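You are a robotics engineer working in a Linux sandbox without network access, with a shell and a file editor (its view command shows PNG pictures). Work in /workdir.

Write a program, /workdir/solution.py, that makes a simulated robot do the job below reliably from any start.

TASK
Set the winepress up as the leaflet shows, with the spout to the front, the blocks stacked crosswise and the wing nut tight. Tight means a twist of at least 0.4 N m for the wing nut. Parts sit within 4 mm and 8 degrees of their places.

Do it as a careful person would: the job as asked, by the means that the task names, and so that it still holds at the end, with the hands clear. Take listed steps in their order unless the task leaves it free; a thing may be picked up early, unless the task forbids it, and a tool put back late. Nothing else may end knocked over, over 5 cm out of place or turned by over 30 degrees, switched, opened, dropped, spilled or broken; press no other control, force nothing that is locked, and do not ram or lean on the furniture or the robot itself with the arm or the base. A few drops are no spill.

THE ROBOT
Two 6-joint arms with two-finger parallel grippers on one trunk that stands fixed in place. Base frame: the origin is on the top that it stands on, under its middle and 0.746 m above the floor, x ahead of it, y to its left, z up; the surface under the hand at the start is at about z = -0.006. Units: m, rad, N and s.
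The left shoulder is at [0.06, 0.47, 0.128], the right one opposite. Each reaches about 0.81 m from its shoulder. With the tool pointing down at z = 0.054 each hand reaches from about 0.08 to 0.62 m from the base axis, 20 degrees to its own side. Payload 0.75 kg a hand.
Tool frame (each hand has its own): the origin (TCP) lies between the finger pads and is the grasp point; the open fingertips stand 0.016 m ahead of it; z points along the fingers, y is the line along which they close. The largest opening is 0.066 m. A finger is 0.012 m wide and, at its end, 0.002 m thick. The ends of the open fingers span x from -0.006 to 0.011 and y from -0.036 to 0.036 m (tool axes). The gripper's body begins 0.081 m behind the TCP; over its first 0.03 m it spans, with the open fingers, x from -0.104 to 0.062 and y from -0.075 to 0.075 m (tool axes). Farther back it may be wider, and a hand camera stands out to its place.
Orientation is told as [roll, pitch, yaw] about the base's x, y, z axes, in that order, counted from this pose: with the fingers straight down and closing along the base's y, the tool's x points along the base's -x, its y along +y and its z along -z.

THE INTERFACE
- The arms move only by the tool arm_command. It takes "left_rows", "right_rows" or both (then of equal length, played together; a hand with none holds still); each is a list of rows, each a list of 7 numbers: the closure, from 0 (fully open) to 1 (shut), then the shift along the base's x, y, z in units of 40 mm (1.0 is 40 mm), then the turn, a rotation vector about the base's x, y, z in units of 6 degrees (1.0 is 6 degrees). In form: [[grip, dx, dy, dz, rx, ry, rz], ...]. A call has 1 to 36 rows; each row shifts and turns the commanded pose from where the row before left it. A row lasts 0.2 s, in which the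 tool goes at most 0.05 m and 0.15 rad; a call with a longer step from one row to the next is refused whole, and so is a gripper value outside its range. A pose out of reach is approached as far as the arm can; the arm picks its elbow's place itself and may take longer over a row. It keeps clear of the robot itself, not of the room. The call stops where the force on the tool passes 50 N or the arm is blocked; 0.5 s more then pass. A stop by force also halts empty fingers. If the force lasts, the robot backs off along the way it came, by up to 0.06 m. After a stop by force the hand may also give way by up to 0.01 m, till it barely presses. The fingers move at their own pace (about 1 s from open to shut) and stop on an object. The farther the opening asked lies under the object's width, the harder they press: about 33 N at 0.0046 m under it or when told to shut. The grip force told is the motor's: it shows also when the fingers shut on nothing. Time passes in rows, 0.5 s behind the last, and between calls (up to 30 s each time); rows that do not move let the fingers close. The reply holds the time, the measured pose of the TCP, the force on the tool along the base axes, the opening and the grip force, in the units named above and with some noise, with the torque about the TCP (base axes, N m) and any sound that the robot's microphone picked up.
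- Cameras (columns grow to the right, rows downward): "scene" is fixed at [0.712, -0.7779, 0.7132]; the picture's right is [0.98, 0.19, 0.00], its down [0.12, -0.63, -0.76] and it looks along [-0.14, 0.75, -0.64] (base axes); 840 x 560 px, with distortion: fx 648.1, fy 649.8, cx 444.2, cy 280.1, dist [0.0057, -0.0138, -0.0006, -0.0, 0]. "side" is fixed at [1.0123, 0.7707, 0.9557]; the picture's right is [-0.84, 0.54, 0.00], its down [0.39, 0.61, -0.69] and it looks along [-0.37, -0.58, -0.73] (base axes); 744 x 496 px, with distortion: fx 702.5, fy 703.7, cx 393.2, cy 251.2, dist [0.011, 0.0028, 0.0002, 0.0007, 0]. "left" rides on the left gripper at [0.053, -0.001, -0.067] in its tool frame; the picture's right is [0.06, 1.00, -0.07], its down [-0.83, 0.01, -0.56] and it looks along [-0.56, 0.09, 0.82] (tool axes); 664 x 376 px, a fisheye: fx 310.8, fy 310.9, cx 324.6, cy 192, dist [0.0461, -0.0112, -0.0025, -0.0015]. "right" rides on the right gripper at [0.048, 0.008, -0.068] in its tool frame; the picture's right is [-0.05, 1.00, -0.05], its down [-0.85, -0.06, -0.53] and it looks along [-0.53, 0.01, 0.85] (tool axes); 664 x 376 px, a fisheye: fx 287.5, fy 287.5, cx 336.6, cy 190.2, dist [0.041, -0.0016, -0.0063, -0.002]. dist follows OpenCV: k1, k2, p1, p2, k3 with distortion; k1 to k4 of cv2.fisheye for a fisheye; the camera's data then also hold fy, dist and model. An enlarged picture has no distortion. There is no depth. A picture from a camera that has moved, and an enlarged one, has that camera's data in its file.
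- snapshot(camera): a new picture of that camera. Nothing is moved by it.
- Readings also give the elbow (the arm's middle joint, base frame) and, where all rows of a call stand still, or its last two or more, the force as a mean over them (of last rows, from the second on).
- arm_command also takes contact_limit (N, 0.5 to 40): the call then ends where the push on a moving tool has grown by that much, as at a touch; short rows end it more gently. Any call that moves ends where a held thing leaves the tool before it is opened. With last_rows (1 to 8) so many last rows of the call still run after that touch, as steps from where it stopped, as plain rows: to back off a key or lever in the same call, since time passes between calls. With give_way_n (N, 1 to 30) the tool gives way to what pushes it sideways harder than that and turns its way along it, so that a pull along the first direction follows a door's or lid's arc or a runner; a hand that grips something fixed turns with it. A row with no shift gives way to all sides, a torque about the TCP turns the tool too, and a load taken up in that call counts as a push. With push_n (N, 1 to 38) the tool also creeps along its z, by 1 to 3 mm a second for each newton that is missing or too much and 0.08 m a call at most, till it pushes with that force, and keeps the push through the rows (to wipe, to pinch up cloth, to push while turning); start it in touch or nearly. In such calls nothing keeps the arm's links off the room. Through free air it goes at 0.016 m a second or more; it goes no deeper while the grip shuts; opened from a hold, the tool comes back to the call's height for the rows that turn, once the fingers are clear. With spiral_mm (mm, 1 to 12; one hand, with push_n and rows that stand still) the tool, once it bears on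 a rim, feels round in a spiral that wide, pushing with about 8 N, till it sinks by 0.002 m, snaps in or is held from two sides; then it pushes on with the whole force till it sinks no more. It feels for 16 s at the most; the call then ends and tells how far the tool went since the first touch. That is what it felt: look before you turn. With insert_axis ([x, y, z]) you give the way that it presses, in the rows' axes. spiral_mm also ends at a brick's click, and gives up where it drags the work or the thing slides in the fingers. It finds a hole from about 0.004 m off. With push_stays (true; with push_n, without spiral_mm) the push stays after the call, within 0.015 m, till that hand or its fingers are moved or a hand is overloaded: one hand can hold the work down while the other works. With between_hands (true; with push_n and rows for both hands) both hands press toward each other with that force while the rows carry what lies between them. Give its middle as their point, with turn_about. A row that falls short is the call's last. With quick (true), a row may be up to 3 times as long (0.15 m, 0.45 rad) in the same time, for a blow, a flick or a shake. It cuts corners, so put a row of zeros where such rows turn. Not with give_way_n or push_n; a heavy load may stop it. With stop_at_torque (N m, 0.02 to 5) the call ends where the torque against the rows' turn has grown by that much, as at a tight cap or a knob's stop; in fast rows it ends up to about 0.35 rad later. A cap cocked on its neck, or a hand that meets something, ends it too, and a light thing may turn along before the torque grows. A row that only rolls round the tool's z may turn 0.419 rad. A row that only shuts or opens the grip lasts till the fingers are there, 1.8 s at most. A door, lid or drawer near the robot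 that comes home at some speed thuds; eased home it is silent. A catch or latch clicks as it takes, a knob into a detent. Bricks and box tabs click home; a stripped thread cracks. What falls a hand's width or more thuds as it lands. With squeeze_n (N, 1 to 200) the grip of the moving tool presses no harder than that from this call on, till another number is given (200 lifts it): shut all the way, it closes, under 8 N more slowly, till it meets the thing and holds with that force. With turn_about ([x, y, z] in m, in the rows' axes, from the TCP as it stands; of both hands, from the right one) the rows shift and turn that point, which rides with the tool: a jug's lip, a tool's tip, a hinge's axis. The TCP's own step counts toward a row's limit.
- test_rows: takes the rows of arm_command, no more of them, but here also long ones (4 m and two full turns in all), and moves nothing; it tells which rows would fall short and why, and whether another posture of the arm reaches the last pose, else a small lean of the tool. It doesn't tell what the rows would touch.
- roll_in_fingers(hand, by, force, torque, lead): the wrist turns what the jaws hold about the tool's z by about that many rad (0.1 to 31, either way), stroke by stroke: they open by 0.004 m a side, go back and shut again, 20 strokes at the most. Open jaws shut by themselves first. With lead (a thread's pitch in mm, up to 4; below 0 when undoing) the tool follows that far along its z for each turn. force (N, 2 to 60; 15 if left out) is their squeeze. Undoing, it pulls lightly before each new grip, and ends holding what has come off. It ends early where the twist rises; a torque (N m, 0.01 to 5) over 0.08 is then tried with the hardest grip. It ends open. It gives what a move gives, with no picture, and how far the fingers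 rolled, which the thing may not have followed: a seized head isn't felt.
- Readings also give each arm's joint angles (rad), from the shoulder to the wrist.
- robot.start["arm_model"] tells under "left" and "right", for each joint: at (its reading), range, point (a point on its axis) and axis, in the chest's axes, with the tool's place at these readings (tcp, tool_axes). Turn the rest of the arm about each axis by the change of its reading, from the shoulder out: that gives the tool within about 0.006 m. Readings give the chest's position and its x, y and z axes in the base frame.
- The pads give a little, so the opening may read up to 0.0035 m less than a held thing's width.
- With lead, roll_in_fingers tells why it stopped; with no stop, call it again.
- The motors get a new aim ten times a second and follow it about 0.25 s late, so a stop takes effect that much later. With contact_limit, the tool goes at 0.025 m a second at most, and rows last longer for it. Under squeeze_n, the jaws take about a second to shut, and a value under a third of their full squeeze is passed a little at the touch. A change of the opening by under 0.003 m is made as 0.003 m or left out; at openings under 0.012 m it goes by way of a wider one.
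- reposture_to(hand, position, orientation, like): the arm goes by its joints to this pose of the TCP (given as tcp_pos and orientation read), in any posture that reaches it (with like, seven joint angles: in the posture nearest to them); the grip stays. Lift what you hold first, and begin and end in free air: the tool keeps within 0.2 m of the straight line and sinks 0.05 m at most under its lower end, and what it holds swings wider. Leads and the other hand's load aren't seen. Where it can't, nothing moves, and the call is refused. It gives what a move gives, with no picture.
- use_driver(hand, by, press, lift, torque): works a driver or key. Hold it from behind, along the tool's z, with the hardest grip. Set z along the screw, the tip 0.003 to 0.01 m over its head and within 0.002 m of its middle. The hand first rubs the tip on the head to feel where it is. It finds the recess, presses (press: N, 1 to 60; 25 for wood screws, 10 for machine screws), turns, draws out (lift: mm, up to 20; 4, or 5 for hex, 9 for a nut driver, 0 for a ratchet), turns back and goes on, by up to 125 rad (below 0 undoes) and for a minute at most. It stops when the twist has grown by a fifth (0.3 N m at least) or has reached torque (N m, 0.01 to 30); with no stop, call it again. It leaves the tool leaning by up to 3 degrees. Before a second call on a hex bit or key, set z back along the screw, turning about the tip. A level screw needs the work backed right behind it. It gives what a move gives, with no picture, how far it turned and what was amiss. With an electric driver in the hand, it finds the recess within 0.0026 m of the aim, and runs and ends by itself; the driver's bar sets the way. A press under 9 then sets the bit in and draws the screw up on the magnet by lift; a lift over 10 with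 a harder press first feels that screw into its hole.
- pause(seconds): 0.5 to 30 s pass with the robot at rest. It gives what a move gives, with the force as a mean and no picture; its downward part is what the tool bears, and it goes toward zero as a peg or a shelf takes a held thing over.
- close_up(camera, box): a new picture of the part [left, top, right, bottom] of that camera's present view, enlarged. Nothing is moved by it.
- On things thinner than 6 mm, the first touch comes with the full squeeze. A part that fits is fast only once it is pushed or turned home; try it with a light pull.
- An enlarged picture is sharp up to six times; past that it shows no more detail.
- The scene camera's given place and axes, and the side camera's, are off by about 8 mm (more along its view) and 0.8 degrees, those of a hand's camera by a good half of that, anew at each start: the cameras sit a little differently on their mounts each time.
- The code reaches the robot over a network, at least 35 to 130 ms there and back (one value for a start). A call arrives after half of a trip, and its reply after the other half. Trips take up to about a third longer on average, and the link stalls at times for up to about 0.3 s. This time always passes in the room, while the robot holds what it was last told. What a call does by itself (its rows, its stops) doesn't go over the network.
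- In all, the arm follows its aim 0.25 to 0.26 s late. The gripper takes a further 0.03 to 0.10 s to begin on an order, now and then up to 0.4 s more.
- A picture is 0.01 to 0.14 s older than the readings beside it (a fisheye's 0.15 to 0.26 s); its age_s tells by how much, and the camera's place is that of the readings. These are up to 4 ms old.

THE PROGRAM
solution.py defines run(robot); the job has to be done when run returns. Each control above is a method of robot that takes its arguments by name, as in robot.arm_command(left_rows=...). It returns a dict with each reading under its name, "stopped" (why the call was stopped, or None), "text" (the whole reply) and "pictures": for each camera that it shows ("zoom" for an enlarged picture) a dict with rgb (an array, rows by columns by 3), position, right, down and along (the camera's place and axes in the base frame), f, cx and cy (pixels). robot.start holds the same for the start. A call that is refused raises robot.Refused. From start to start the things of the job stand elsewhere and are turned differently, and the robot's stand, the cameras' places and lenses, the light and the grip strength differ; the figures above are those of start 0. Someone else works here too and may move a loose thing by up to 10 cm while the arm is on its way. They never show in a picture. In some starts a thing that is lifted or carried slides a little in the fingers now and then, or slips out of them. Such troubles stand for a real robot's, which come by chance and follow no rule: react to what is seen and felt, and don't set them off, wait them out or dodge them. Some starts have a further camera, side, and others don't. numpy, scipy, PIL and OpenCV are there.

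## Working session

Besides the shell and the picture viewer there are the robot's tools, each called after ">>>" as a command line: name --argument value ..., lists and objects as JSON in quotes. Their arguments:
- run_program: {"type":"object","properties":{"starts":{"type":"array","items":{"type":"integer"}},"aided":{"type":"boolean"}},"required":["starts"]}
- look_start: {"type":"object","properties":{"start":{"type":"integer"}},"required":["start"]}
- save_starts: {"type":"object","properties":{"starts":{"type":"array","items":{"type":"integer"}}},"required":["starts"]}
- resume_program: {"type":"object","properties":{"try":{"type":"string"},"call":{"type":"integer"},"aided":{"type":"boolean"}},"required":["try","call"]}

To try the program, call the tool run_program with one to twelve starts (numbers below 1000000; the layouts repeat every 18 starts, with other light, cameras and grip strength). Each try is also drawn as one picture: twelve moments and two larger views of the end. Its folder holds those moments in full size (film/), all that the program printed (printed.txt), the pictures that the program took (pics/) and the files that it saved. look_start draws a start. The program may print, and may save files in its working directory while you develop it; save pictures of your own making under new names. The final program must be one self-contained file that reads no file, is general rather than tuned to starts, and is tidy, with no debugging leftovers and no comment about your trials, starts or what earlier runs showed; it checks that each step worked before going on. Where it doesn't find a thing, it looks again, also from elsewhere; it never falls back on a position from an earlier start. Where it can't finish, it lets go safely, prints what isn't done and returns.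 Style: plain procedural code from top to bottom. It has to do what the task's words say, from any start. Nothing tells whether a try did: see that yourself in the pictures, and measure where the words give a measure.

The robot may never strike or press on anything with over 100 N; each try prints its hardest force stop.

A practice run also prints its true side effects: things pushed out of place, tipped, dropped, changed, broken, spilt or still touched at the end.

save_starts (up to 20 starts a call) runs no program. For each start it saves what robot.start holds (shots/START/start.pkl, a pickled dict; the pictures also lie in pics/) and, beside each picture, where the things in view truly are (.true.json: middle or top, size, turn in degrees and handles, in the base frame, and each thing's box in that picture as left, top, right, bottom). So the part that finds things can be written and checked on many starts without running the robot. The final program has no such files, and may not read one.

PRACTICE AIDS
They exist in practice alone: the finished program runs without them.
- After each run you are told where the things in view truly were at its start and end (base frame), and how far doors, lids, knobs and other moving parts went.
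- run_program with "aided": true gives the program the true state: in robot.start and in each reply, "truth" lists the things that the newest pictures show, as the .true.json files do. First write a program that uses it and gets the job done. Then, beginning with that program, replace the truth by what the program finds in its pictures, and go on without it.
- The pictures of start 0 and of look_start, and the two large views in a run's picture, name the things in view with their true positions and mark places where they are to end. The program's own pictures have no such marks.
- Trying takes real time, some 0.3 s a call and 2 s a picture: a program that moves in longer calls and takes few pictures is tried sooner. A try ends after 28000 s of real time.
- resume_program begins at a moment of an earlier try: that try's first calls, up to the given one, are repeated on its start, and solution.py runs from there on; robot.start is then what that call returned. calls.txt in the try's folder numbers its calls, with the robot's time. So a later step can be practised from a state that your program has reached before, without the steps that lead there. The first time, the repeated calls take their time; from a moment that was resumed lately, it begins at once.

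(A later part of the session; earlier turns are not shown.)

```bash
cd /workdir; python3 -V; python3 -c "
import numpy, scipy, cv2, PIL; print(numpy.__version__, scipy.__version__, cv2.__version__, PIL.__version__)"; pip list 2>/dev/null; which gcc g++ cc
python3 -c "
import pickle
s=pickle.load(open('shots/0/start.pkl','rb'))
for k,v in s.items():
    if k=='pictures':
        for c,p in v.items(): print(c,{a:(b if a!='rgb' else b.shape) for a,b in p.items()})
    else: print(k,v)
"
python3 - <<'E'
import json,pickle
for i in range(18):
    s=pickle.load(open(f'shots/{i}/start.pkl','rb'))
    print('---',i,list(s['pictures']), s['left_tcp_pos'], s['right_tcp_pos'], s['pictures']['scene']['position'], s['pictures'].get('side',{}).get('position'))
    seen={}
    for c in ['scene','side','left','right']:
        try: t=json.load(open(f'shots/{i}/pics/000_{c}.true.json'))
        except: continue
        for th in t['things']:
            seen[(th['name'],tuple(th.get('centre',[])))]=th
    for th in seen.values(): print('  ',th['name'],th.get('centre'),th.get('size'),th.get('yaw'),th.get('tilt'),th.get('foot_top_z'))
E
```

```text
Python 3.13.15
2.3.5 1.16.1 4.12.0 12.3.0
stopped None
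text time: 0.0
left_tcp_pos: [0.3153, 0.7311, 0.2313]
left_orientation: [-0.024, 0.025, 0.0]
left_ft_force: [0.8, -0.5, -0.1]
left_torque: [-0.08, 0.04, 0.0]
left_finger_gap: 0.0661
left_grasp_force: 0.1
left_joint angles: [-0.798, 0.042, 0.0, 1.51, 0.0, 1.625, -0.798]
left_elbow: [0.111, 0.522, 0.4248]
right_tcp_pos: [0.34, -0.0991, 0.2409]
right_orientation: [-0.012, 0.009, 0.0]
right_ft_force: [0.5, 0.7, 0.8]
right_torque: [-0.04, -0.01, 0.01]
right_finger_gap: 0.0661
right_grasp_force: 0.0
right_joint angles: [0.923, 0.408, 0.0, 0.956, 0.0, 1.791, 0.922]
right_elbow: [0.165, -0.331, 0.38]
chest position: [-0.0001, 0.0002, 0.128]
chest axes: [[1.0, -0.0004, 0.0], [0.0004, 1.0, 0.0], [0.0, 0.0, 1.0]]
time 0.0
left_tcp_pos [0.3153, 0.7311, 0.2313]
left_orientation [-0.024, 0.025, 0.0]
left_ft_force [0.8, -0.5, -0.1]
left_torque [-0.08, 0.04, 0.0]
left_finger_gap 0.0661
left_grasp_force 0.1
left_joint angles [-0.798, 0.042, 0.0, 1.51, 0.0, 1.625, -0.798]
left_elbow [0.111, 0.522, 0.4248]
right_tcp_pos [0.34, -0.0991, 0.2409]
right_orientation [-0.012, 0.009, 0.0]
right_ft_force [0.5, 0.7, 0.8]
right_torque [-0.04, -0.01, 0.01]
right_finger_gap 0.0661
right_grasp_force 0.0
right_joint angles [0.923, 0.408, 0.0, 0.956, 0.0, 1.791, 0.922]
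right_elbow [0.165, -0.331, 0.38]
chest position [-0.0001, 0.0002, 0.128]
chest axes [[1.0, -0.0004, 0.0], [0.0004, 1.0, 0.0], [0.0, 0.0, 1.0]]
scene {'position': array([ 0.712 , -0.7779,  0.7132]), 'right': array([0.9826, 0.1857, 0.    ]), 'down': array([ 0.1198, -0.6337, -0.7643]), 'along': array([-0.1419,  0.751 , -0.6449]), 'f': 648.1, 'cx': 444.2, 'cy': 280.1, 'fy': 649.8, 'dist': array([ 0.0057, -0.0138, -0.0006, -0.    ,  0.    ]), 'model': 'radial', 'age_s': 0.04, 'rgb': (560, 840, 3)}
right {'position': array([ 0.2931, -0.0902,  0.3094]), 'right': array([0.0487, 0.9982, 0.0343]), 'down': array([ 0.8532, -0.0594,  0.5182]), 'along': array([ 0.5193,  0.004 , -0.8546]), 'f': 287.5, 'cx': 336.6, 'cy': 190.2, 'fy': 287.5, 'dist': array([ 0.041 , -0.0016, -0.0063, -0.002 ]), 'model': 'fisheye', 'age_s': 0.235, 'rgb': (376, 664, 3)}
left {'position': array([0.2619, 0.7314, 0.2987]), 'right': array([-0.0589,  0.997 ,  0.05  ]), 'down': array([0.8415, 0.0226, 0.5398]), 'along': array([ 0.5371,  0.0739, -0.8403]), 'f': 310.8, 'cx': 324.6, 'cy': 192.0, 'fy': 310.9, 'dist': array([ 0.0461, -0.0112, -0.0025, -0.0015]), 'model': 'fisheye', 'age_s': 0.215, 'rgb': (376, 664, 3)}
side {'position': array([1.0123, 0.7707, 0.9557]), 'right': array([-0.8406,  0.5416,  0.    ]), 'down': array([ 0.3938,  0.6112, -0.6865]), 'along': array([-0.3718, -0.5771, -0.7271]), 'f': 702.5, 'cx': 393.2, 'cy': 251.2, 'fy': 703.7, 'dist': array([0.011 , 0.0028, 0.0002, 0.0007, 0.    ]), 'model': 'radial', 'age_s': 0.031, 'rgb': (496, 744, 3)}
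arm_model {'left': {'at': [-0.79762, 0.04206, 0.0, 1.51006, -0.00052, 1.6249, -0.79727], 'range': [[-3.05433, 3.05433], [-1.81514, 1.22173], [0.0, 0.0], [0.03491, 3.10669], [-3.05433, 3.05433], [-1.8326, 2.19911], [-3.05433, 3.05433]], 'point': [[0.06, 0.47, -0.048], [0.06, 0.47, 0.0], [0.06, 0.47, 0.0], [0.1104, 0.5216, 0.2973], [0.25, 0.6647, 0.301], [0.3198, 0.7363, 0.3029], [0.3172, 0.7337, 0.1982]], 'axis': [[0.0, 0.0, -1.0], [-0.7157, 0.6984, 0.0], [0.0, 0.0, 0.0], [-0.7157, 0.6984, 0.0], [-0.6983, -0.7156, -0.0187], [-0.7157, 0.6984, 0.0006], [0.0251, 0.0249, 0.9994]], 'slides': [False, False, False, False, False, False, False], 'tcp': [0.3149, 0.7313, 0.1033], 'tool_axes': [[-0.9997, -0.0009, 0.0244], [-0.0015, 0.9997, -0.0249], [-0.0243, -0.0249, -0.9994]]}, 'right': {'at': [0.92398, 0.40911, 0.0, 0.95696, 0.00035, 1.79036, 0.92206], 'range': [[-3.05433, 3.05433], [-1.81514, 1.22173], [0.0, 0.0], [0.03491, 3.10669], [-3.05433, 3.05433], [-1.8326, 2.19911], [-3.05433, 3.05433]], 'point': [[0.06, -0.47, -0.048], [0.06, -0.47, 0.0], [0.06, -0.47, 0.0], [0.1648, -0.3312, 0.2516], [0.2828, -0.1749, 0.2923], [0.3418, -0.0968, 0.3126], [0.3409, -0.098, 0.2078]], 'axis': [[0.0, 0.0, 1.0], [-0.798, 0.6026, 0.0], [0.0, 0.0, 0.0], [-0.798, 0.6026, 0.0], [0.59, 0.7814, 0.2033], [-0.7981, 0.6025, 0.0003], [-0.0092, -0.0117, -0.9999]], 'slides': [False, False, False, False, False, False, False], 'tcp': [0.3401, -0.0991, 0.1129], 'tool_axes': [[-1.0, -0.0012, 0.0085], [-0.0013, 0.9999, -0.0116], [-0.0084, -0.0117, -0.9999]]}}
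--- 0 ['scene', 'right', 'left', 'side'] [0.3153, 0.7311, 0.2313] [0.34, -0.0991, 0.2409] [ 0.712  -0.7779  0.7132] [1.0123 0.7707 0.9557]
   winepress stand [0.538, -0.009, 0.104] [0.166, 0.146, 0.199] 5.0 0 [0.005, 0.204]
   juice pan [0.444, -0.222, 0.018] [0.145, 0.169, 0.026] 35.0 0 [0.005, 0.031]
   pulp basket [0.449, 0.2, 0.04] [0.141, 0.099, 0.069] -92.0 0 [0.005, 0.075]
   half moon board [0.401, -0.367, 0.019] [0.044, 0.089, 0.028] 171.0 0 [0.005, 0.033]
   half moon board [0.49, -0.36, 0.019] [0.044, 0.089, 0.028] 34.0 0 [0.005, 0.033]
   press block [0.582, 0.139, 0.014] [0.082, 0.019, 0.019] 179.0 0 [0.005, 0.024]
   press block [0.57, 0.207, 0.014] [0.082, 0.019, 0.019] -11.0 0 [0.005, 0.024]
   press block [0.596, 0.249, 0.014] [0.082, 0.019, 0.019] -4.0 0 [0.005, 0.024]
   press block [0.591, 0.343, 0.014] [0.082, 0.019, 0.019] 160.0 0 [0.005, 0.024]
   pressure plate [0.563, 0.424, 0.012] [0.074, 0.074, 0.021] 142.0 13 [-0.009, 0.034]
   wing nut [0.608, -0.147, 0.021] [0.084, 0.028, 0.032] -43.0 0 [0.005, 0.037]
   yellow t-shirt [0.456, 0.736, 0.026] None None None None
   winepress leaflet [0.221, 0.088, 0.126] [0.42, 0.193, 0.265] 84.0 0 [-0.006, 0.259]
   winepress work board [0.508, -0.005, -0.001] [0.831, 0.304, 0.011] 88.0 0 [-0.006, 0.005]
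--- 1 ['scene', 'right', 'left', 'side'] [0.303, 0.1836, 0.2802] [0.3301, -0.1299, 0.2734] [0.7211 0.7805 0.6789] [ 0.9999 -0.7123  0.6794]
   winepress stand [0.458, 0.004, 0.111] [0.168, 0.148, 0.202] 95.0 0 [0.01, 0.212]
   juice pan [0.473, -0.166, 0.023] [0.147, 0.171, 0.026] -61.0 0 [0.01, 0.037]
   pulp basket [0.432, 0.199, 0.046] [0.143, 0.101, 0.07] -62.0 0 [0.01, 0.081]
   half moon board [0.451, -0.407, 0.019] [0.044, 0.09, 0.028] -4.0 10 [-0.003, 0.041]
   half moon board [0.533, -0.329, 0.024] [0.044, 0.09, 0.028] 44.0 0 [0.01, 0.038]
   press block [0.576, 0.19, 0.02] [0.083, 0.019, 0.019] -166.0 0 [0.01, 0.029]
   press block [0.548, 0.223, 0.02] [0.083, 0.019, 0.019] 14.0 0 [0.01, 0.029]
   press block [0.538, 0.297, 0.02] [0.083, 0.019, 0.019] 13.0 0 [0.01, 0.029]
   press block [0.555, 0.365, 0.02] [0.083, 0.019, 0.019] 23.0 0 [0.01, 0.029]
   pressure plate [0.379, 0.353, 0.021] [0.075, 0.075, 0.022] 72.0 0 [0.01, 0.032]
   wing nut [0.6, -0.121, 0.026] [0.085, 0.028, 0.032] 135.0 0 [0.01, 0.042]
   winepress leaflet [0.21, -0.077, 0.132] [0.42, 0.193, 0.265] 98.0 0 [-0.001, 0.264]
   winepress work board [0.505, 0.026, 0.005] [0.792, 0.296, 0.011] 93.0 0 [-0.001, 0.01]
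--- 2 ['scene', 'right', 'left', 'side'] [0.3554, 0.2869, 0.243] [0.3367, -0.1116, 0.2414] [0.6753 1.3586 0.4828] [ 1.1619 -0.3305  0.8339]
   winepress stand [0.453, 0.081, 0.107] [0.169, 0.15, 0.204] 110.0 0 [0.006, 0.209]
   juice pan [0.454, -0.16, 0.019] [0.148, 0.173, 0.027] 143.0 0 [0.006, 0.032]
   pulp basket [0.424, 0.268, 0.041] [0.144, 0.101, 0.071] -81.0 0 [0.006, 0.077]
   half moon board [0.49, -0.353, 0.018] [0.045, 0.091, 0.028] 150.0 12 [-0.006, 0.043]
   half moon board [0.622, -0.329, 0.02] [0.045, 0.091, 0.028] 61.0 0 [0.006, 0.034]
   press block [0.552, 0.234, 0.015] [0.083, 0.019, 0.019] -5.0 0 [0.006, 0.025]
   press block [0.583, 0.277, 0.015] [0.083, 0.019, 0.019] -169.0 0 [0.006, 0.025]
   press block [0.579, 0.326, 0.015] [0.083, 0.019, 0.019] -176.0 0 [0.006, 0.025]
   press block [0.546, 0.382, 0.015] [0.083, 0.019, 0.019] -165.0 0 [0.006, 0.025]
   pressure plate [0.469, 0.506, 0.011] [0.076, 0.076, 0.022] 156.0 10 [-0.008, 0.031]
   wing nut [0.607, -0.092, 0.022] [0.086, 0.028, 0.032] 97.0 0 [0.006, 0.038]
   winepress leaflet [0.202, 0.016, 0.127] [0.42, 0.193, 0.265] 99.0 0 [-0.006, 0.259]
   winepress work board [0.502, 0.067, 0.0] [0.821, 0.317, 0.012] 92.0 0 [-0.006, 0.006]
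--- 3 ['scene', 'right', 'left', 'side'] [0.3359, 0.1137, 0.2406] [0.3294, -0.131, 0.2411] [ 1.0417 -0.77    1.1645] [0.89   0.5224 0.9301]
   winepress stand [0.456, -0.024, 0.11] [0.178, 0.158, 0.214] -3.0 0 [0.003, 0.217]
   juice pan [0.397, -0.271, 0.017] [0.156, 0.182, 0.028] 124.0 0 [0.003, 0.03]
   pulp basket [0.433, 0.183, 0.04] [0.152, 0.107, 0.075] -66.0 0 [0.003, 0.077]
   half moon board [0.317, -0.407, 0.017] [0.047, 0.096, 0.03] -37.0 0 [0.003, 0.032]
   half moon board [0.555, -0.423, 0.017] [0.047, 0.096, 0.03] -141.0 0 [0.003, 0.032]
   press block [0.544, 0.118, 0.013] [0.088, 0.02, 0.02] 0.0 0 [0.003, 0.022]
   press block [0.554, 0.16, 0.013] [0.088, 0.02, 0.02] 1.0 0 [0.003, 0.022]
   press block [0.545, 0.2, 0.013] [0.088, 0.02, 0.02] -2.0 0 [0.003, 0.022]
   press block [0.549, 0.31, 0.013] [0.088, 0.02, 0.02] -138.0 0 [0.003, 0.022]
   pressure plate [0.375, 0.388, 0.008] [0.08, 0.08, 0.023] -144.0 9 [-0.012, 0.029]
   wing nut [0.562, -0.216, 0.019] [0.09, 0.03, 0.034] -34.0 0 [0.003, 0.036]
   winepress leaflet [0.171, -0.053, 0.123] [0.42, 0.193, 0.265] 87.0 0 [-0.009, 0.256]
   winepress work board [0.463, -0.048, -0.003] [0.797, 0.313, 0.012] 88.0 0 [-0.009, 0.003]
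--- 4 ['scene', 'right', 'left', 'side'] [0.3306, 0.1286, 0.243] [0.3207, -0.1508, 0.2426] [1.2383 1.0009 1.4028] [0.9411 0.5683 0.8671]
   winepress stand [0.512, -0.009, 0.109] [0.174, 0.153, 0.209] 88.0 0 [0.005, 0.213]
   juice pan [0.469, -0.185, 0.018] [0.152, 0.177, 0.027] 134.0 0 [0.005, 0.032]
   pulp basket [0.423, 0.228, 0.041] [0.148, 0.104, 0.073] 10.0 0 [0.005, 0.078]
   half moon board [0.456, -0.37, 0.019] [0.046, 0.093, 0.029] 138.0 0 [0.005, 0.034]
   half moon board [0.587, -0.408, 0.008] [0.046, 0.093, 0.029] 105.0 0 [-0.007, 0.022]
   press block [0.583, 0.185, 0.015] [0.085, 0.019, 0.019] -5.0 0 [0.005, 0.024]
   press block [0.584, 0.232, 0.015] [0.085, 0.019, 0.019] 168.0 0 [0.005, 0.024]
   press block [0.574, 0.274, 0.015] [0.085, 0.019, 0.019] 1.0 0 [0.005, 0.024]
   press block [0.557, 0.307, 0.015] [0.085, 0.019, 0.019] 178.0 0 [0.005, 0.024]
   pressure plate [0.548, 0.434, 0.011] [0.078, 0.078, 0.022] -133.0 11 [-0.01, 0.033]
   wing nut [0.619, -0.199, 0.021] [0.088, 0.029, 0.033] -78.0 0 [0.005, 0.038]
   winepress leaflet [0.191, 0.059, 0.126] [0.42, 0.193, 0.265] 94.0 0 [-0.007, 0.259]
   winepress work board [0.506, 0.014, -0.001] [0.789, 0.305, 0.012] 91.0 0 [-0.007, 0.005]
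--- 5 ['scene', 'right', 'left', 'side'] [0.3154, 0.1628, 0.2462] [0.3278, -0.1344, 0.2456] [ 0.8052 -0.5366  0.9214] [0.9389 0.468  0.9214]
   winepress stand [0.437, 0.007, 0.112] [0.173, 0.153, 0.208] 92.0 0 [0.009, 0.216]
   juice pan [0.443, -0.211, 0.022] [0.151, 0.176, 0.027] -34.0 0 [0.009, 0.036]
   pulp basket [0.375, 0.232, 0.045] [0.147, 0.104, 0.073] 124.0 0 [0.009, 0.081]
   half moon board [0.405, -0.383, 0.023] [0.045, 0.093, 0.029] -157.0 0 [0.009, 0.038]
   half moon board [0.617, -0.29, 0.023] [0.045, 0.093, 0.029] -171.0 0 [0.009, 0.038]
   press block [0.532, 0.137, 0.018] [0.085, 0.019, 0.019] -169.0 0 [0.009, 0.028]
   press block [0.523, 0.215, 0.018] [0.085, 0.019, 0.019] 1.0 0 [0.009, 0.028]
   press block [0.54, 0.28, 0.018] [0.085, 0.019, 0.019] 169.0 0 [0.009, 0.028]
   press block [0.517, 0.335, 0.018] [0.085, 0.019, 0.019] -22.0 0 [0.009, 0.028]
   pressure plate [0.374, 0.376, 0.02] [0.077, 0.077, 0.022] 38.0 0 [0.009, 0.031]
   wing nut [0.619, -0.133, 0.025] [0.088, 0.029, 0.033] -81.0 0 [0.009, 0.041]
   winepress leaflet [0.195, -0.057, 0.13] [0.42, 0.193, 0.265] 91.0 0 [-0.003, 0.262]
   winepress work board [0.486, 0.003, 0.003] [0.794, 0.297, 0.012] 96.0 0 [-0.003, 0.009]
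--- 6 ['scene', 'right', 'left', 'side'] [0.3171, 0.1581, 0.2913] [0.3433, -0.0877, 0.2454] [1.049  0.9209 0.9974] [ 0.9134 -0.4188  0.956 ]
   winepress stand [0.452, 0.033, 0.114] [0.177, 0.157, 0.213] 104.0 0 [0.008, 0.221]
   juice pan [0.437, -0.166, 0.022] [0.155, 0.181, 0.028] 8.0 0 [0.008, 0.036]
   pulp basket [0.435, 0.273, 0.045] [0.151, 0.106, 0.074] -140.0 0 [0.008, 0.082]
   half moon board [0.438, -0.371, 0.018] [0.047, 0.095, 0.03] -17.0 10 [-0.006, 0.041]
   half moon board [0.593, -0.322, 0.023] [0.047, 0.095, 0.03] 42.0 0 [0.008, 0.038]
   press block [0.592, 0.207, 0.018] [0.087, 0.02, 0.02] 12.0 0 [0.008, 0.028]
   press block [0.548, 0.25, 0.018] [0.087, 0.02, 0.02] 8.0 0 [0.008, 0.028]
   press block [0.573, 0.326, 0.018] [0.087, 0.02, 0.02] 30.0 0 [0.008, 0.028]
   press block [0.573, 0.382, 0.018] [0.087, 0.02, 0.02] 7.0 0 [0.008, 0.028]
   pressure plate [0.466, 0.421, 0.019] [0.079, 0.079, 0.023] 150.0 0 [0.008, 0.031]
   wing nut [0.587, -0.068, 0.025] [0.09, 0.03, 0.034] -174.0 0 [0.008, 0.042]
   winepress leaflet [0.193, 0.149, 0.129] [0.42, 0.193, 0.265] 92.0 0 [-0.004, 0.262]
   winepress work board [0.492, 0.053, 0.002] [0.787, 0.315, 0.011] 90.0 0 [-0.004, 0.008]
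--- 7 ['scene', 'right', 'left', 'side'] [0.266, 0.1169, 0.2976] [0.3099, -0.1724, 0.2889] [ 0.8299 -0.7677  0.7772] [ 1.0645 -1.3753  1.1538]
   winepress stand [0.521, -0.056, 0.111] [0.173, 0.153, 0.208] 172.0 0 [0.007, 0.215]
   juice pan [0.422, -0.236, 0.021] [0.151, 0.176, 0.027] -108.0 0 [0.007, 0.035]
   pulp basket [0.405, 0.268, 0.044] [0.147, 0.104, 0.073] -127.0 0 [0.007, 0.08]
   half moon board [0.607, -0.47, 0.017] [0.046, 0.093, 0.029] 102.0 18 [-0.004, 0.037]
   half moon board [0.429, -0.428, 0.022] [0.046, 0.093, 0.029] -117.0 0 [0.007, 0.036]
   press block [0.566, 0.096, 0.017] [0.085, 0.019, 0.019] -22.0 0 [0.007, 0.027]
   press block [0.589, 0.153, 0.017] [0.085, 0.019, 0.019] 157.0 0 [0.007, 0.027]
   press block [0.577, 0.215, 0.017] [0.085, 0.019, 0.019] -21.0 0 [0.007, 0.027]
   press block [0.594, 0.281, 0.017] [0.085, 0.019, 0.019] 2.0 0 [0.007, 0.027]
   pressure plate [0.419, 0.398, 0.013] [0.077, 0.077, 0.022] 98.0 9 [-0.005, 0.031]
   wing nut [0.602, -0.252, 0.024] [0.088, 0.029, 0.033] -169.0 0 [0.007, 0.04]
   winepress leaflet [0.206, -0.126, 0.129] [0.42, 0.193, 0.265] 89.0 0 [-0.004, 0.261]
   winepress work board [0.503, -0.041, 0.002] [0.8, 0.311, 0.011] 87.0 0 [-0.004, 0.007]
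--- 8 ['scene', 'right', 'left', 'side'] [0.3058, 0.1797, 0.2436] [0.3428, -0.7003, 0.2296] [1.0286 0.6652 0.7382] [ 0.9942 -0.744   0.9298]
   winepress stand [0.452, -0.035, 0.11] [0.175, 0.154, 0.21] 98.0 0 [0.005, 0.215]
   juice pan [0.475, -0.207, 0.019] [0.152, 0.178, 0.027] -46.0 0 [0.005, 0.033]
   pulp basket [0.377, 0.213, 0.042] [0.148, 0.104, 0.073] 76.0 0 [0.005, 0.079]
   half moon board [0.479, -0.347, 0.02] [0.046, 0.094, 0.029] -164.0 0 [0.005, 0.035]
   half moon board [0.625, -0.33, 0.02] [0.046, 0.094, 0.029] 36.0 0 [0.005, 0.035]
   press block [0.546, 0.136, 0.015] [0.086, 0.02, 0.02] -10.0 0 [0.005, 0.025]
   press block [0.514, 0.206, 0.015] [0.086, 0.02, 0.02] 27.0 0 [0.005, 0.025]
   press block [0.553, 0.259, 0.015] [0.086, 0.02, 0.02] -4.0 0 [0.005, 0.025]
   press block [0.517, 0.3, 0.015] [0.086, 0.02, 0.02] -167.0 0 [0.005, 0.025]
   pressure plate [0.381, 0.376, 0.017] [0.078, 0.078, 0.022] -128.0 0 [0.005, 0.028]
   wing nut [0.604, -0.098, 0.022] [0.088, 0.029, 0.033] -136.0 0 [0.005, 0.038]
   winepress leaflet [0.172, -0.042, 0.126] [0.42, 0.193, 0.265] 98.0 0 [-0.006, 0.259]
   winepress work board [0.484, -0.006, 0.0] [0.822, 0.313, 0.012] 96.0 0 [-0.006, 0.005]
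--- 9 ['scene', 'right', 'left', 'side'] [0.3246, 0.1427, 0.2458] [0.3217, -0.1484, 0.2838] [ 0.8619 -0.6076  0.8934] [1.0054 0.5316 0.8278]
   winepress stand [0.451, -0.058, 0.112] [0.173, 0.153, 0.208] 105.0 0 [0.008, 0.216]
   juice pan [0.463, -0.235, 0.022] [0.151, 0.176, 0.027] -136.0 0 [0.008, 0.035]
   pulp basket [0.403, 0.158, 0.045] [0.147, 0.104, 0.073] -93.0 0 [0.008, 0.081]
   half moon board [0.427, -0.408, 0.023] [0.046, 0.093, 0.029] 55.0 0 [0.008, 0.037]
   half moon board [0.591, -0.281, 0.023] [0.046, 0.093, 0.029] -162.0 0 [0.008, 0.037]
   press block [0.522, 0.101, 0.018] [0.085, 0.019, 0.019] -38.0 0 [0.008, 0.028]
   press block [0.525, 0.174, 0.018] [0.085, 0.019, 0.019] 8.0 0 [0.008, 0.028]
   press block [0.556, 0.221, 0.018] [0.085, 0.019, 0.019] 158.0 0 [0.008, 0.028]
   press block [0.535, 0.292, 0.018] [0.085, 0.019, 0.019] 142.0 0 [0.008, 0.028]
   pressure plate [0.319, 0.32, 0.019] [0.078, 0.078, 0.022] 168.0 0 [0.008, 0.031]
   wing nut [0.596, -0.109, 0.025] [0.088, 0.029, 0.033] -110.0 0 [0.008, 0.041]
   winepress leaflet [0.206, -0.112, 0.129] [0.42, 0.193, 0.265] 90.0 0 [-0.004, 0.262]
   winepress work board [0.49, -0.044, 0.002] [0.791, 0.318, 0.012] 95.0 0 [-0.004, 0.008]
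--- 10 ['scene', 'right', 'left', 'side'] [0.3477, 0.2326, 0.2476] [0.3514, -0.0487, 0.2454] [0.9046 0.7019 0.8323] [ 0.8145 -0.8245  1.0601]
   winepress stand [0.474, 0.101, 0.114] [0.176, 0.155, 0.211] 98.0 0 [0.008, 0.219]
   juice pan [0.472, -0.122, 0.022] [0.154, 0.179, 0.028] -122.0 0 [0.008, 0.036]
   pulp basket [0.39, 0.351, 0.045] [0.15, 0.105, 0.074] 92.0 0 [0.008, 0.082]
   half moon board [0.457, -0.329, 0.017] [0.046, 0.094, 0.03] -67.0 14 [-0.006, 0.04]
   half moon board [0.628, -0.275, 0.023] [0.046, 0.094, 0.03] 23.0 0 [0.008, 0.038]
   press block [0.576, 0.265, 0.018] [0.087, 0.02, 0.02] 4.0 0 [0.008, 0.028]
   press block [0.586, 0.321, 0.018] [0.087, 0.02, 0.02] -147.0 0 [0.008, 0.028]
   press block [0.582, 0.366, 0.018] [0.087, 0.02, 0.02] 25.0 0 [0.008, 0.028]
   press block [0.54, 0.43, 0.018] [0.087, 0.02, 0.02] 46.0 0 [0.008, 0.028]
   pressure plate [0.577, 0.512, 0.019] [0.079, 0.079, 0.023] 167.0 0 [0.008, 0.031]
   wing nut [0.632, -0.082, 0.025] [0.089, 0.03, 0.033] -5.0 0 [0.008, 0.041]
   winepress leaflet [0.192, 0.053, 0.129] [0.42, 0.193, 0.265] 88.0 0 [-0.003, 0.262]
   winepress work board [0.513, 0.106, 0.002] [0.808, 0.318, 0.011] 94.0 0 [-0.003, 0.008]
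--- 11 ['scene', 'right', 'left', 'side'] [0.2825, 0.7593, 0.2283] [0.3485, -0.0629, 0.2389] [ 0.9476 -0.5024  0.9508] [0.9938 0.8006 0.9514]
   winepress stand [0.427, 0.027, 0.108] [0.176, 0.155, 0.211] 75.0 0 [0.003, 0.214]
   juice pan [0.386, -0.165, 0.016] [0.153, 0.179, 0.028] 160.0 0 [0.003, 0.03]
   pulp basket [0.409, 0.264, 0.039] [0.149, 0.105, 0.074] 150.0 0 [0.003, 0.076]
   half moon board [0.415, -0.376, 0.015] [0.046, 0.094, 0.029] -18.0 15 [-0.013, 0.043]
   half moon board [0.59, -0.267, 0.017] [0.046, 0.094, 0.029] 25.0 0 [0.003, 0.032]
   press block [0.549, 0.196, 0.012] [0.087, 0.02, 0.02] 7.0 0 [0.003, 0.022]
   press block [0.54, 0.257, 0.012] [0.087, 0.02, 0.02] -178.0 0 [0.003, 0.022]
   press block [0.572, 0.296, 0.012] [0.087, 0.02, 0.02] 5.0 0 [0.003, 0.022]
   press block [0.536, 0.366, 0.012] [0.087, 0.02, 0.02] 11.0 0 [0.003, 0.022]
   pressure plate [0.402, 0.426, 0.014] [0.079, 0.079, 0.023] -92.0 0 [0.003, 0.025]
   wing nut [0.574, -0.066, 0.019] [0.089, 0.029, 0.033] -174.0 0 [0.003, 0.036]
   winepress leaflet [0.186, -0.035, 0.123] [0.42, 0.193, 0.265] 90.0 0 [-0.009, 0.256]
   yellow t-shirt [0.39, 0.766, 0.022] None None None None
   winepress work board [0.481, 0.038, -0.003] [0.812, 0.316, 0.012] 88.0 0 [-0.009, 0.003]
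--- 12 ['scene', 'right', 'left', 'side'] [0.3062, 0.1788, 0.2768] [0.3257, -0.1395, 0.2439] [ 0.7304 -0.5485  0.9691] [ 1.2381 -0.8271  1.5331]
   winepress stand [0.554, -0.023, 0.11] [0.171, 0.151, 0.205] -107.0 0 [0.007, 0.212]
   juice pan [0.403, -0.363, 0.02] [0.149, 0.174, 0.027] 12.0 9 [-0.006, 0.047]
   pulp basket [0.451, 0.172, 0.043] [0.145, 0.102, 0.072] -88.0 0 [0.007, 0.079]
   half moon board [0.631, -0.229, 0.021] [0.045, 0.092, 0.029] 155.0 0 [0.007, 0.036]
   half moon board [0.58, -0.422, 0.017] [0.045, 0.092, 0.029] -29.0 14 [-0.009, 0.043]
   press block [0.615, 0.153, 0.017] [0.084, 0.019, 0.019] 11.0 0 [0.007, 0.026]
   press block [0.565, 0.229, 0.017] [0.084, 0.019, 0.019] 5.0 0 [0.007, 0.026]
   press block [0.576, 0.267, 0.017] [0.084, 0.019, 0.019] 4.0 0 [0.007, 0.026]
   press block [0.571, 0.322, 0.017] [0.084, 0.019, 0.019] 147.0 0 [0.007, 0.026]
   pressure plate [0.445, 0.368, 0.018] [0.076, 0.076, 0.022] 158.0 0 [0.007, 0.029]
   wing nut [0.641, -0.127, 0.023] [0.086, 0.029, 0.032] 120.0 0 [0.007, 0.039]
   winepress leaflet [0.2, -0.045, 0.128] [0.42, 0.193, 0.265] 89.0 0 [-0.005, 0.261]
   winepress work board [0.526, -0.003, 0.001] [0.807, 0.298, 0.012] 94.0 0 [-0.005, 0.007]
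--- 13 ['scene', 'right', 'left', 'side'] [0.326, 0.1401, 0.2699] [0.3963, -0.4706, 0.2642] [ 0.9427 -0.5046  0.9533] [0.8592 0.4744 0.9917]
   winepress stand [0.553, 0.061, 0.115] [0.172, 0.152, 0.207] -18.0 0 [0.012, 0.218]
   juice pan [0.456, -0.177, 0.025] [0.15, 0.175, 0.027] -79.0 0 [0.012, 0.038]
   pulp basket [0.476, 0.231, 0.048] [0.146, 0.103, 0.072] 43.0 0 [0.012, 0.084]
   half moon board [0.442, -0.321, 0.026] [0.045, 0.092, 0.029] -58.0 0 [0.012, 0.04]
   half moon board [0.541, -0.36, 0.026] [0.045, 0.092, 0.029] 6.0 0 [0.012, 0.04]
   press block [0.624, 0.187, 0.021] [0.085, 0.019, 0.019] 25.0 0 [0.012, 0.031]
   press block [0.597, 0.217, 0.021] [0.085, 0.019, 0.019] 20.0 0 [0.012, 0.031]
   press block [0.611, 0.292, 0.021] [0.085, 0.019, 0.019] -158.0 0 [0.012, 0.031]
   press block [0.612, 0.354, 0.021] [0.085, 0.019, 0.019] -13.0 0 [0.012, 0.031]
   pressure plate [0.486, 0.407, 0.023] [0.077, 0.077, 0.022] -45.0 0 [0.012, 0.034]
   wing nut [0.623, -0.176, 0.028] [0.087, 0.029, 0.033] -1.0 0 [0.012, 0.044]
   winepress leaflet [0.228, 0.121, 0.132] [0.42, 0.193, 0.265] 82.0 0 [0.0, 0.265]
   winepress work board [0.527, 0.033, 0.006] [0.796, 0.319, 0.012] 85.0 0 [0.0, 0.012]
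--- 14 ['scene', 'right', 'left', 'side'] [0.3038, 0.1835, 0.277] [0.3323, -0.1229, 0.2629] [ 0.9017 -0.5696  0.8205] [1.1489 0.8494 1.0486]
   winepress stand [0.541, 0.032, 0.106] [0.17, 0.15, 0.204] -22.0 0 [0.004, 0.208]
   juice pan [0.455, -0.157, 0.018] [0.148, 0.173, 0.027] -123.0 0 [0.004, 0.031]
   pulp basket [0.394, 0.242, 0.04] [0.144, 0.102, 0.071] -166.0 0 [0.004, 0.076]
   half moon board [0.433, -0.355, 0.019] [0.045, 0.091, 0.029] -144.0 0 [0.004, 0.033]
   half moon board [0.525, -0.336, 0.019] [0.045, 0.091, 0.029] -156.0 0 [0.004, 0.033]
   press block [0.536, 0.204, 0.014] [0.084, 0.019, 0.019] 170.0 0 [0.004, 0.023]
   press block [0.543, 0.262, 0.014] [0.084, 0.019, 0.019] -147.0 0 [0.004, 0.023]
   press block [0.545, 0.318, 0.014] [0.084, 0.019, 0.019] 36.0 0 [0.004, 0.023]
   press block [0.524, 0.375, 0.014] [0.084, 0.019, 0.019] -5.0 0 [0.004, 0.023]
   pressure plate [0.397, 0.466, 0.01] [0.076, 0.076, 0.022] 23.0 10 [-0.009, 0.029]
   wing nut [0.583, -0.167, 0.02] [0.086, 0.029, 0.032] 115.0 0 [0.004, 0.037]
   winepress leaflet [0.176, 0.041, 0.126] [0.42, 0.193, 0.265] 94.0 0 [-0.007, 0.258]
   winepress work board [0.477, 0.041, -0.001] [0.796, 0.312, 0.011] 93.0 0 [-0.007, 0.004]
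--- 15 ['scene', 'right', 'left', 'side'] [0.297, 0.194, 0.3052] [0.3687, -0.6673, 0.267] [1.0267 0.5607 0.9842] [ 0.9712 -0.7182  0.9845]
   winepress stand [0.477, 0.055, 0.114] [0.174, 0.154, 0.209] 94.0 0 [0.01, 0.219]
   juice pan [0.498, -0.132, 0.023] [0.152, 0.177, 0.027] 87.0 0 [0.01, 0.037]
   pulp basket [0.402, 0.252, 0.046] [0.148, 0.104, 0.073] -171.0 0 [0.01, 0.083]
   half moon board [0.461, -0.336, 0.024] [0.046, 0.094, 0.029] 77.0 0 [0.01, 0.039]
   half moon board [0.614, -0.3, 0.024] [0.046, 0.094, 0.029] 90.0 0 [0.01, 0.039]
   press block [0.546, 0.208, 0.019] [0.086, 0.019, 0.019] 8.0 0 [0.01, 0.029]
   press block [0.53, 0.264, 0.019] [0.086, 0.019, 0.019] -151.0 0 [0.01, 0.029]
   press block [0.532, 0.326, 0.019] [0.086, 0.019, 0.019] 16.0 0 [0.01, 0.029]
   press block [0.544, 0.389, 0.019] [0.086, 0.019, 0.019] -170.0 0 [0.01, 0.029]
   pressure plate [0.307, 0.436, 0.018] [0.078, 0.078, 0.022] 65.0 14 [-0.006, 0.042]
   wing nut [0.654, -0.037, 0.026] [0.088, 0.029, 0.033] -81.0 0 [0.01, 0.043]
   winepress leaflet [0.193, 0.063, 0.131] [0.42, 0.193, 0.265] 93.0 0 [-0.002, 0.264]
   winepress work board [0.515, 0.05, 0.004] [0.796, 0.307, 0.011] 98.0 0 [-0.002, 0.01]
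--- 16 ['scene', 'right', 'left', 'side'] [0.3488, 0.0639, 0.2439] [0.3461, -0.2352, 0.2462] [0.8993 0.2973 0.977 ] [ 1.0971 -0.5827  0.8232]
   winepress stand [0.448, -0.093, 0.111] [0.17, 0.151, 0.205] 80.0 0 [0.009, 0.213]
   juice pan [0.459, -0.341, 0.022] [0.149, 0.174, 0.027] 91.0 0 [0.009, 0.035]
   pulp basket [0.416, 0.119, 0.044] [0.145, 0.102, 0.072] 40.0 0 [0.009, 0.08]
   half moon board [0.387, -0.491, 0.023] [0.045, 0.092, 0.029] 132.0 0 [0.009, 0.037]
   half moon board [0.628, -0.445, 0.023] [0.045, 0.092, 0.029] -160.0 0 [0.009, 0.037]
   press block [0.584, 0.051, 0.018] [0.084, 0.019, 0.019] -9.0 0 [0.009, 0.028]
   press block [0.559, 0.113, 0.018] [0.084, 0.019, 0.019] 16.0 0 [0.009, 0.028]
   press block [0.555, 0.177, 0.018] [0.084, 0.019, 0.019] -170.0 0 [0.009, 0.028]
   press block [0.567, 0.229, 0.018] [0.084, 0.019, 0.019] -156.0 0 [0.009, 0.028]
   pressure plate [0.379, 0.25, 0.02] [0.076, 0.076, 0.022] -69.0 0 [0.009, 0.031]
   wing nut [0.575, -0.313, 0.025] [0.086, 0.029, 0.032] 78.0 0 [0.009, 0.041]
   winepress leaflet [0.202, -0.098, 0.13] [0.42, 0.193, 0.265] 94.0 0 [-0.003, 0.262]
   winepress work board [0.496, -0.11, 0.003] [0.828, 0.313, 0.012] 89.0 0 [-0.003, 0.009]
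--- 17 ['scene', 'right', 'left', 'side'] [0.2987, 0.1916, 0.3013] [0.2766, -0.0882, 0.282] [0.6424 0.8963 0.5826] [ 0.8803 -0.5265  0.9045]
   winepress stand [0.567, 0.01, 0.114] [0.177, 0.156, 0.213] -98.0 0 [0.008, 0.22]
   juice pan [0.472, -0.23, 0.022] [0.154, 0.18, 0.028] 132.0 0 [0.008, 0.035]
   pulp basket [0.45, 0.27, 0.045] [0.15, 0.106, 0.074] -81.0 0 [0.008, 0.082]
   half moon board [0.549, -0.335, 0.023] [0.047, 0.095, 0.03] 94.0 0 [0.008, 0.037]
   half moon board [0.642, -0.389, 0.023] [0.047, 0.095, 0.03] -163.0 0 [0.008, 0.037]
   press block [0.545, 0.197, 0.018] [0.087, 0.02, 0.02] -180.0 0 [0.008, 0.028]
   press block [0.563, 0.243, 0.018] [0.087, 0.02, 0.02] 7.0 0 [0.008, 0.028]
   press block [0.561, 0.29, 0.018] [0.087, 0.02, 0.02] -162.0 0 [0.008, 0.028]
   press block [0.519, 0.357, 0.018] [0.087, 0.02, 0.02] 42.0 0 [0.008, 0.028]
   pressure plate [0.457, 0.442, 0.016] [0.079, 0.079, 0.023] 164.0 13 [-0.007, 0.039]
   wing nut [0.619, -0.171, 0.025] [0.09, 0.03, 0.034] 95.0 0 [0.008, 0.041]
   winepress leaflet [0.18, 0.015, 0.129] [0.42, 0.193, 0.265] 97.0 0 [-0.004, 0.261]
   winepress work board [0.503, 0.013, 0.002] [0.834, 0.298, 0.012] 95.0 0 [-0.004, 0.008]which: no gcc in (/usr/local/sbin:/usr/local/bin:/usr/sbin:/usr/bin:/sbin:/bin)
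which: no g++ in (/usr/local/sbin:/usr/local/bin:/usr/sbin:/usr/bin:/sbin:/bin)
which: no cc in (/usr/local/sbin:/usr/local/bin:/usr/sbin:/usr/bin:/sbin:/bin)
```

```bash
cd /workdir; mkdir -p tmp; python3 - <<'E'
from PIL import Image
import glob
for k in range(3):
    W=Image.new('RGB',(840*2,560*3))
    for j in range(6):
        i=k*6+j
        im=Image.open(f'shots/{i}/pics/000_scene.png'); print(i,im.size, Image.open(f'shots/{i}/pics/000_side.png').size, Image.open(f'shots/{i}/pics/000_left.png').size)
        W.paste(im,((j%2)*840,(j//2)*560))
    W.save(f'tmp/sc{k}.png')
E
cat > solution.py <<'E'
import numpy as np
from PIL import Image
def run(robot):
    r = robot.close_up(camera="side", box=[440,30,690,310])
    print(r['text']); print({k:(v if k!='rgb' else v.shape) for k,v in r['pictures']['zoom'].items()})
    r = robot.close_up(camera="side", box=[480,40,620,140])
    r = robot.close_up(camera="side", box=[560,90,690,210])
    r = robot.close_up(camera="side", box=[440,120,570,250])
    r = robot.close_up(camera="side", box=[510,190,630,310])
    r = robot.close_up(camera="side", box=[280,90,430,280])
    r = robot.close_up(camera="side", box=[370,230,560,460])
    r = robot.close_up(camera="scene", box=[220,330,400,540])
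    r = robot.close_up(camera="scene", box=[360,150,520,400])
    print(r['text']); print({k:(v if k!='rgb' else v.shape) for k,v in r['pictures']['zoom'].items()})
    print(r.get('truth'))
E
```

```text
0 (840, 560) (744, 496) (664, 376)
1 (840, 560) (744, 496) (664, 376)
2 (840, 560) (744, 496) (664, 376)
3 (840, 560) (744, 496) (664, 376)
4 (840, 560) (744, 496) (664, 376)
5 (840, 560) (744, 496) (664, 376)
6 (840, 560) (744, 496) (664, 376)
7 (840, 560) (744, 496) (664, 376)
8 (840, 560) (744, 496) (664, 376)
9 (840, 560) (744, 496) (664, 376)
10 (840, 560) (744, 496) (664, 376)
11 (840, 560) (744, 496) (664, 376)
12 (840, 560) (744, 496) (664, 376)
13 (840, 560) (744, 496) (664, 376)
14 (840, 560) (744, 496) (664, 376)
15 (840, 560) (744, 496) (664, 376)
16 (840, 560) (744, 496) (664, 376)
17 (840, 560) (744, 496) (664, 376)
```

>>> run_program --starts '[0]' --aided true

```text
start 0: the program ran to its end; ended at 1 s after 9 calls; force stops 0; side effects: none; picture: runs/002_start0/film.png
truly, at the start (base frame, m): winepress stand middle [0.538, -0.009, 0.104], turned 5.0 degrees; juice pan middle [0.444, -0.222, 0.018], turned 35.0 degrees; pulp basket middle [0.449, 0.2, 0.04], turned -92.0 degrees; half moon board middle [0.401, -0.367, 0.019], turned 171.0 degrees; half moon board middle [0.49, -0.36, 0.019], turned 34.0 degrees; press block middle [0.582, 0.139, 0.014], turned 179.0 degrees; press block middle [0.57, 0.207, 0.014], turned -11.0 degrees; press block middle [0.596, 0.249, 0.014], turned -4.0 degrees; press block middle [0.591, 0.343, 0.014], turned 160.0 degrees; pressure plate middle [0.563, 0.424, 0.012], turned 142.0 degrees; wing nut middle [0.608, -0.147, 0.021], turned -43.0 degrees; yellow t-shirt middle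 [0.456, 0.736, 0.026], its own corners (two of the hem, then the upper outer ends) [[0.535, 0.738, -0.005], [0.462, 0.732, -0.005], [0.41, 0.836, -0.005], [0.508, 0.657, -0.005]], the middle of its top edge [0.373, 0.761, -0.001], 21% lying open; winepress leaflet middle [0.221, 0.088, 0.126], turned 84.0 degrees; winepress work board middle [0.508, -0.005, -0.001], turned 88.0 degrees
truly, at the end (base frame, m): winepress stand middle [0.538, -0.009, 0.104], turned 5.0 degrees; juice pan middle [0.444, -0.222, 0.018], turned 35.0 degrees; pulp basket middle [0.449, 0.2, 0.04], turned -92.0 degrees; half moon board middle [0.401, -0.367, 0.019], turned 171.0 degrees; half moon board middle [0.49, -0.36, 0.019], turned 34.0 degrees; press block middle [0.582, 0.139, 0.014], turned 179.0 degrees; press block middle [0.57, 0.207, 0.014], turned -11.0 degrees; press block middle [0.596, 0.249, 0.014], turned -4.0 degrees; press block middle [0.591, 0.343, 0.014], turned 160.0 degrees; pressure plate middle [0.563, 0.424, 0.012], turned 142.0 degrees; wing nut middle [0.608, -0.147, 0.021], turned -43.0 degrees; yellow t-shirt middle [0.456, 0.736, 0.026], its own corners (two of the hem, then the upper outer ends) [[0.535, 0.738, -0.005], [0.462, 0.732, -0.005], [0.41, 0.836, -0.005], [0.508, 0.657, -0.005]], the middle of its top edge [0.373, 0.761, -0.001], 21% lying open; winepress leaflet middle [0.221, 0.088, 0.126], turned 84.0 degrees; winepress work board middle [0.508, -0.005, -0.001], turned 88.0 degrees
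{'position': array([ 0.712 , -0.7779,  0.7132]), 'right': array([0.9826, 0.1857, 0.    ]), 'down': array([ 0.1198, -0.6337, -0.7643]), 'along': array([-0.1419,  0.751 , -0.6449]), 'f': 1467.1, 'cx': 429.4, 'cy': 293.5, 'age_s': 0.049, 'rgb': (564, 840, 3)}
[{'name': 'winepress stand', 'centre': [0.538, -0.009, 0.104], 'size': [0.166, 0.146, 0.199], 'yaw': 5.0, 'tilt': 0, 'foot_top_z': [0.005, 0.204]}, {'name': 'juice pan', 'centre': [0.444, -0.222, 0.018], 'size': [0.145, 0.169, 0.026], 'yaw': 35.0, 'tilt': 0, 'foot_top_z': [0.005, 0.031]}, {'name': 'pulp basket', 'centre': [0.449, 0.2, 0.04], 'size': [0.141, 0.099, 0.069], 'yaw': -92.0, 'tilt': 0, 'foot_top_z': [0.005, 0.075]}, {'name': 'half moon board', 'centre': [0.401, -0.367, 0.019], 'size': [0.044, 0.089, 0.028], 'yaw': 171.0, 'tilt': 0, 'foot_top_z': [0.005, 0.033]}, {'name': 'half moon board', 'centre': [0.49, -0.36, 0.019], 'size': [0.044, 0.089, 0.028], 'yaw': 34.0, 'tilt': 0, 'foot_top_z': [0.005, 0.033]}, {'name': 'press block', 'centre': [0.582, 0.139, 0.014], 'size': [0.082, 0.019, 0.019], 'yaw': 179.0, 'tilt': 0, 'foot_top_z': [0.005, 0.024]}, {'name': 'press block', 'centre': [0.57, 0.207, 0.014], 'size': [0.082, 0.019, 0.019], 'yaw': -11.0, 'tilt': 0, 'foot_top_z': [0.005, 0.024]}, {'name': 'press block', 'centre': [0.596, 0.249, 0.014], 'size': [0.082, 0.019, 0.019], 'yaw': -4.0, 'tilt': 0, 'foot_top_z': [0.005, 0.024]}, {'name': 'press block', 'centre': [0.591, 0.343, 0.014], 'size': [0.082, 0.019, 0.019], 'yaw': 160.0, 'tilt': 0, 'foot_top_z': [0.005, 0.024]}, {'name': 'pressure plate', 'centre': [0.563, 0.424, 0.012], 'size': [0.074, 0.074, 0.021], 'yaw': 142.0, 'tilt': 13, 'foot_top_z': [-0.009, 0.034]}, {'name': 'wing nut', 'centre': [0.608, -0.147, 0.021], 'size': [0.084, 0.028, 0.032], 'yaw': -43.0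, 'tilt': 0, 'foot_top_z': [0.005, 0.037]}, {'name': 'yellow t-shirt', 'centre': [0.456, 0.736, 0.026], 'corners': [[0.555, 0.682, -0.002], [0.412, 0.855, 0.002], [0.358, 0.784, -0.005], [0.523, 0.634, -0.003]], 'top_z': 0.105, 'own_corners': [[0.535, 0.738, -0.005], [0.462, 0.732, -0.005], [0.41, 0.836, -0.005], [0.508, 0.657, -0.005]], 'lies_open': 0.21, 'neck': [0.373, 0.761, -0.001]}, {'name': 'winepress leaflet', 'centre': [0.221, 0.088, 0.126], 'size': [0.42, 0.193, 0.265], 'yaw': 84.0, 'tilt': 0, 'foot_top_z': [-0.006, 0.259]}, {'name': 'winepress work board', 'centre': [0.508, -0.005, -0.001], 'size': [0.831, 0.304, 0.011], 'yaw': 88.0, 'tilt': 0, 'foot_top_z': [-0.006, 0.005]}]
```

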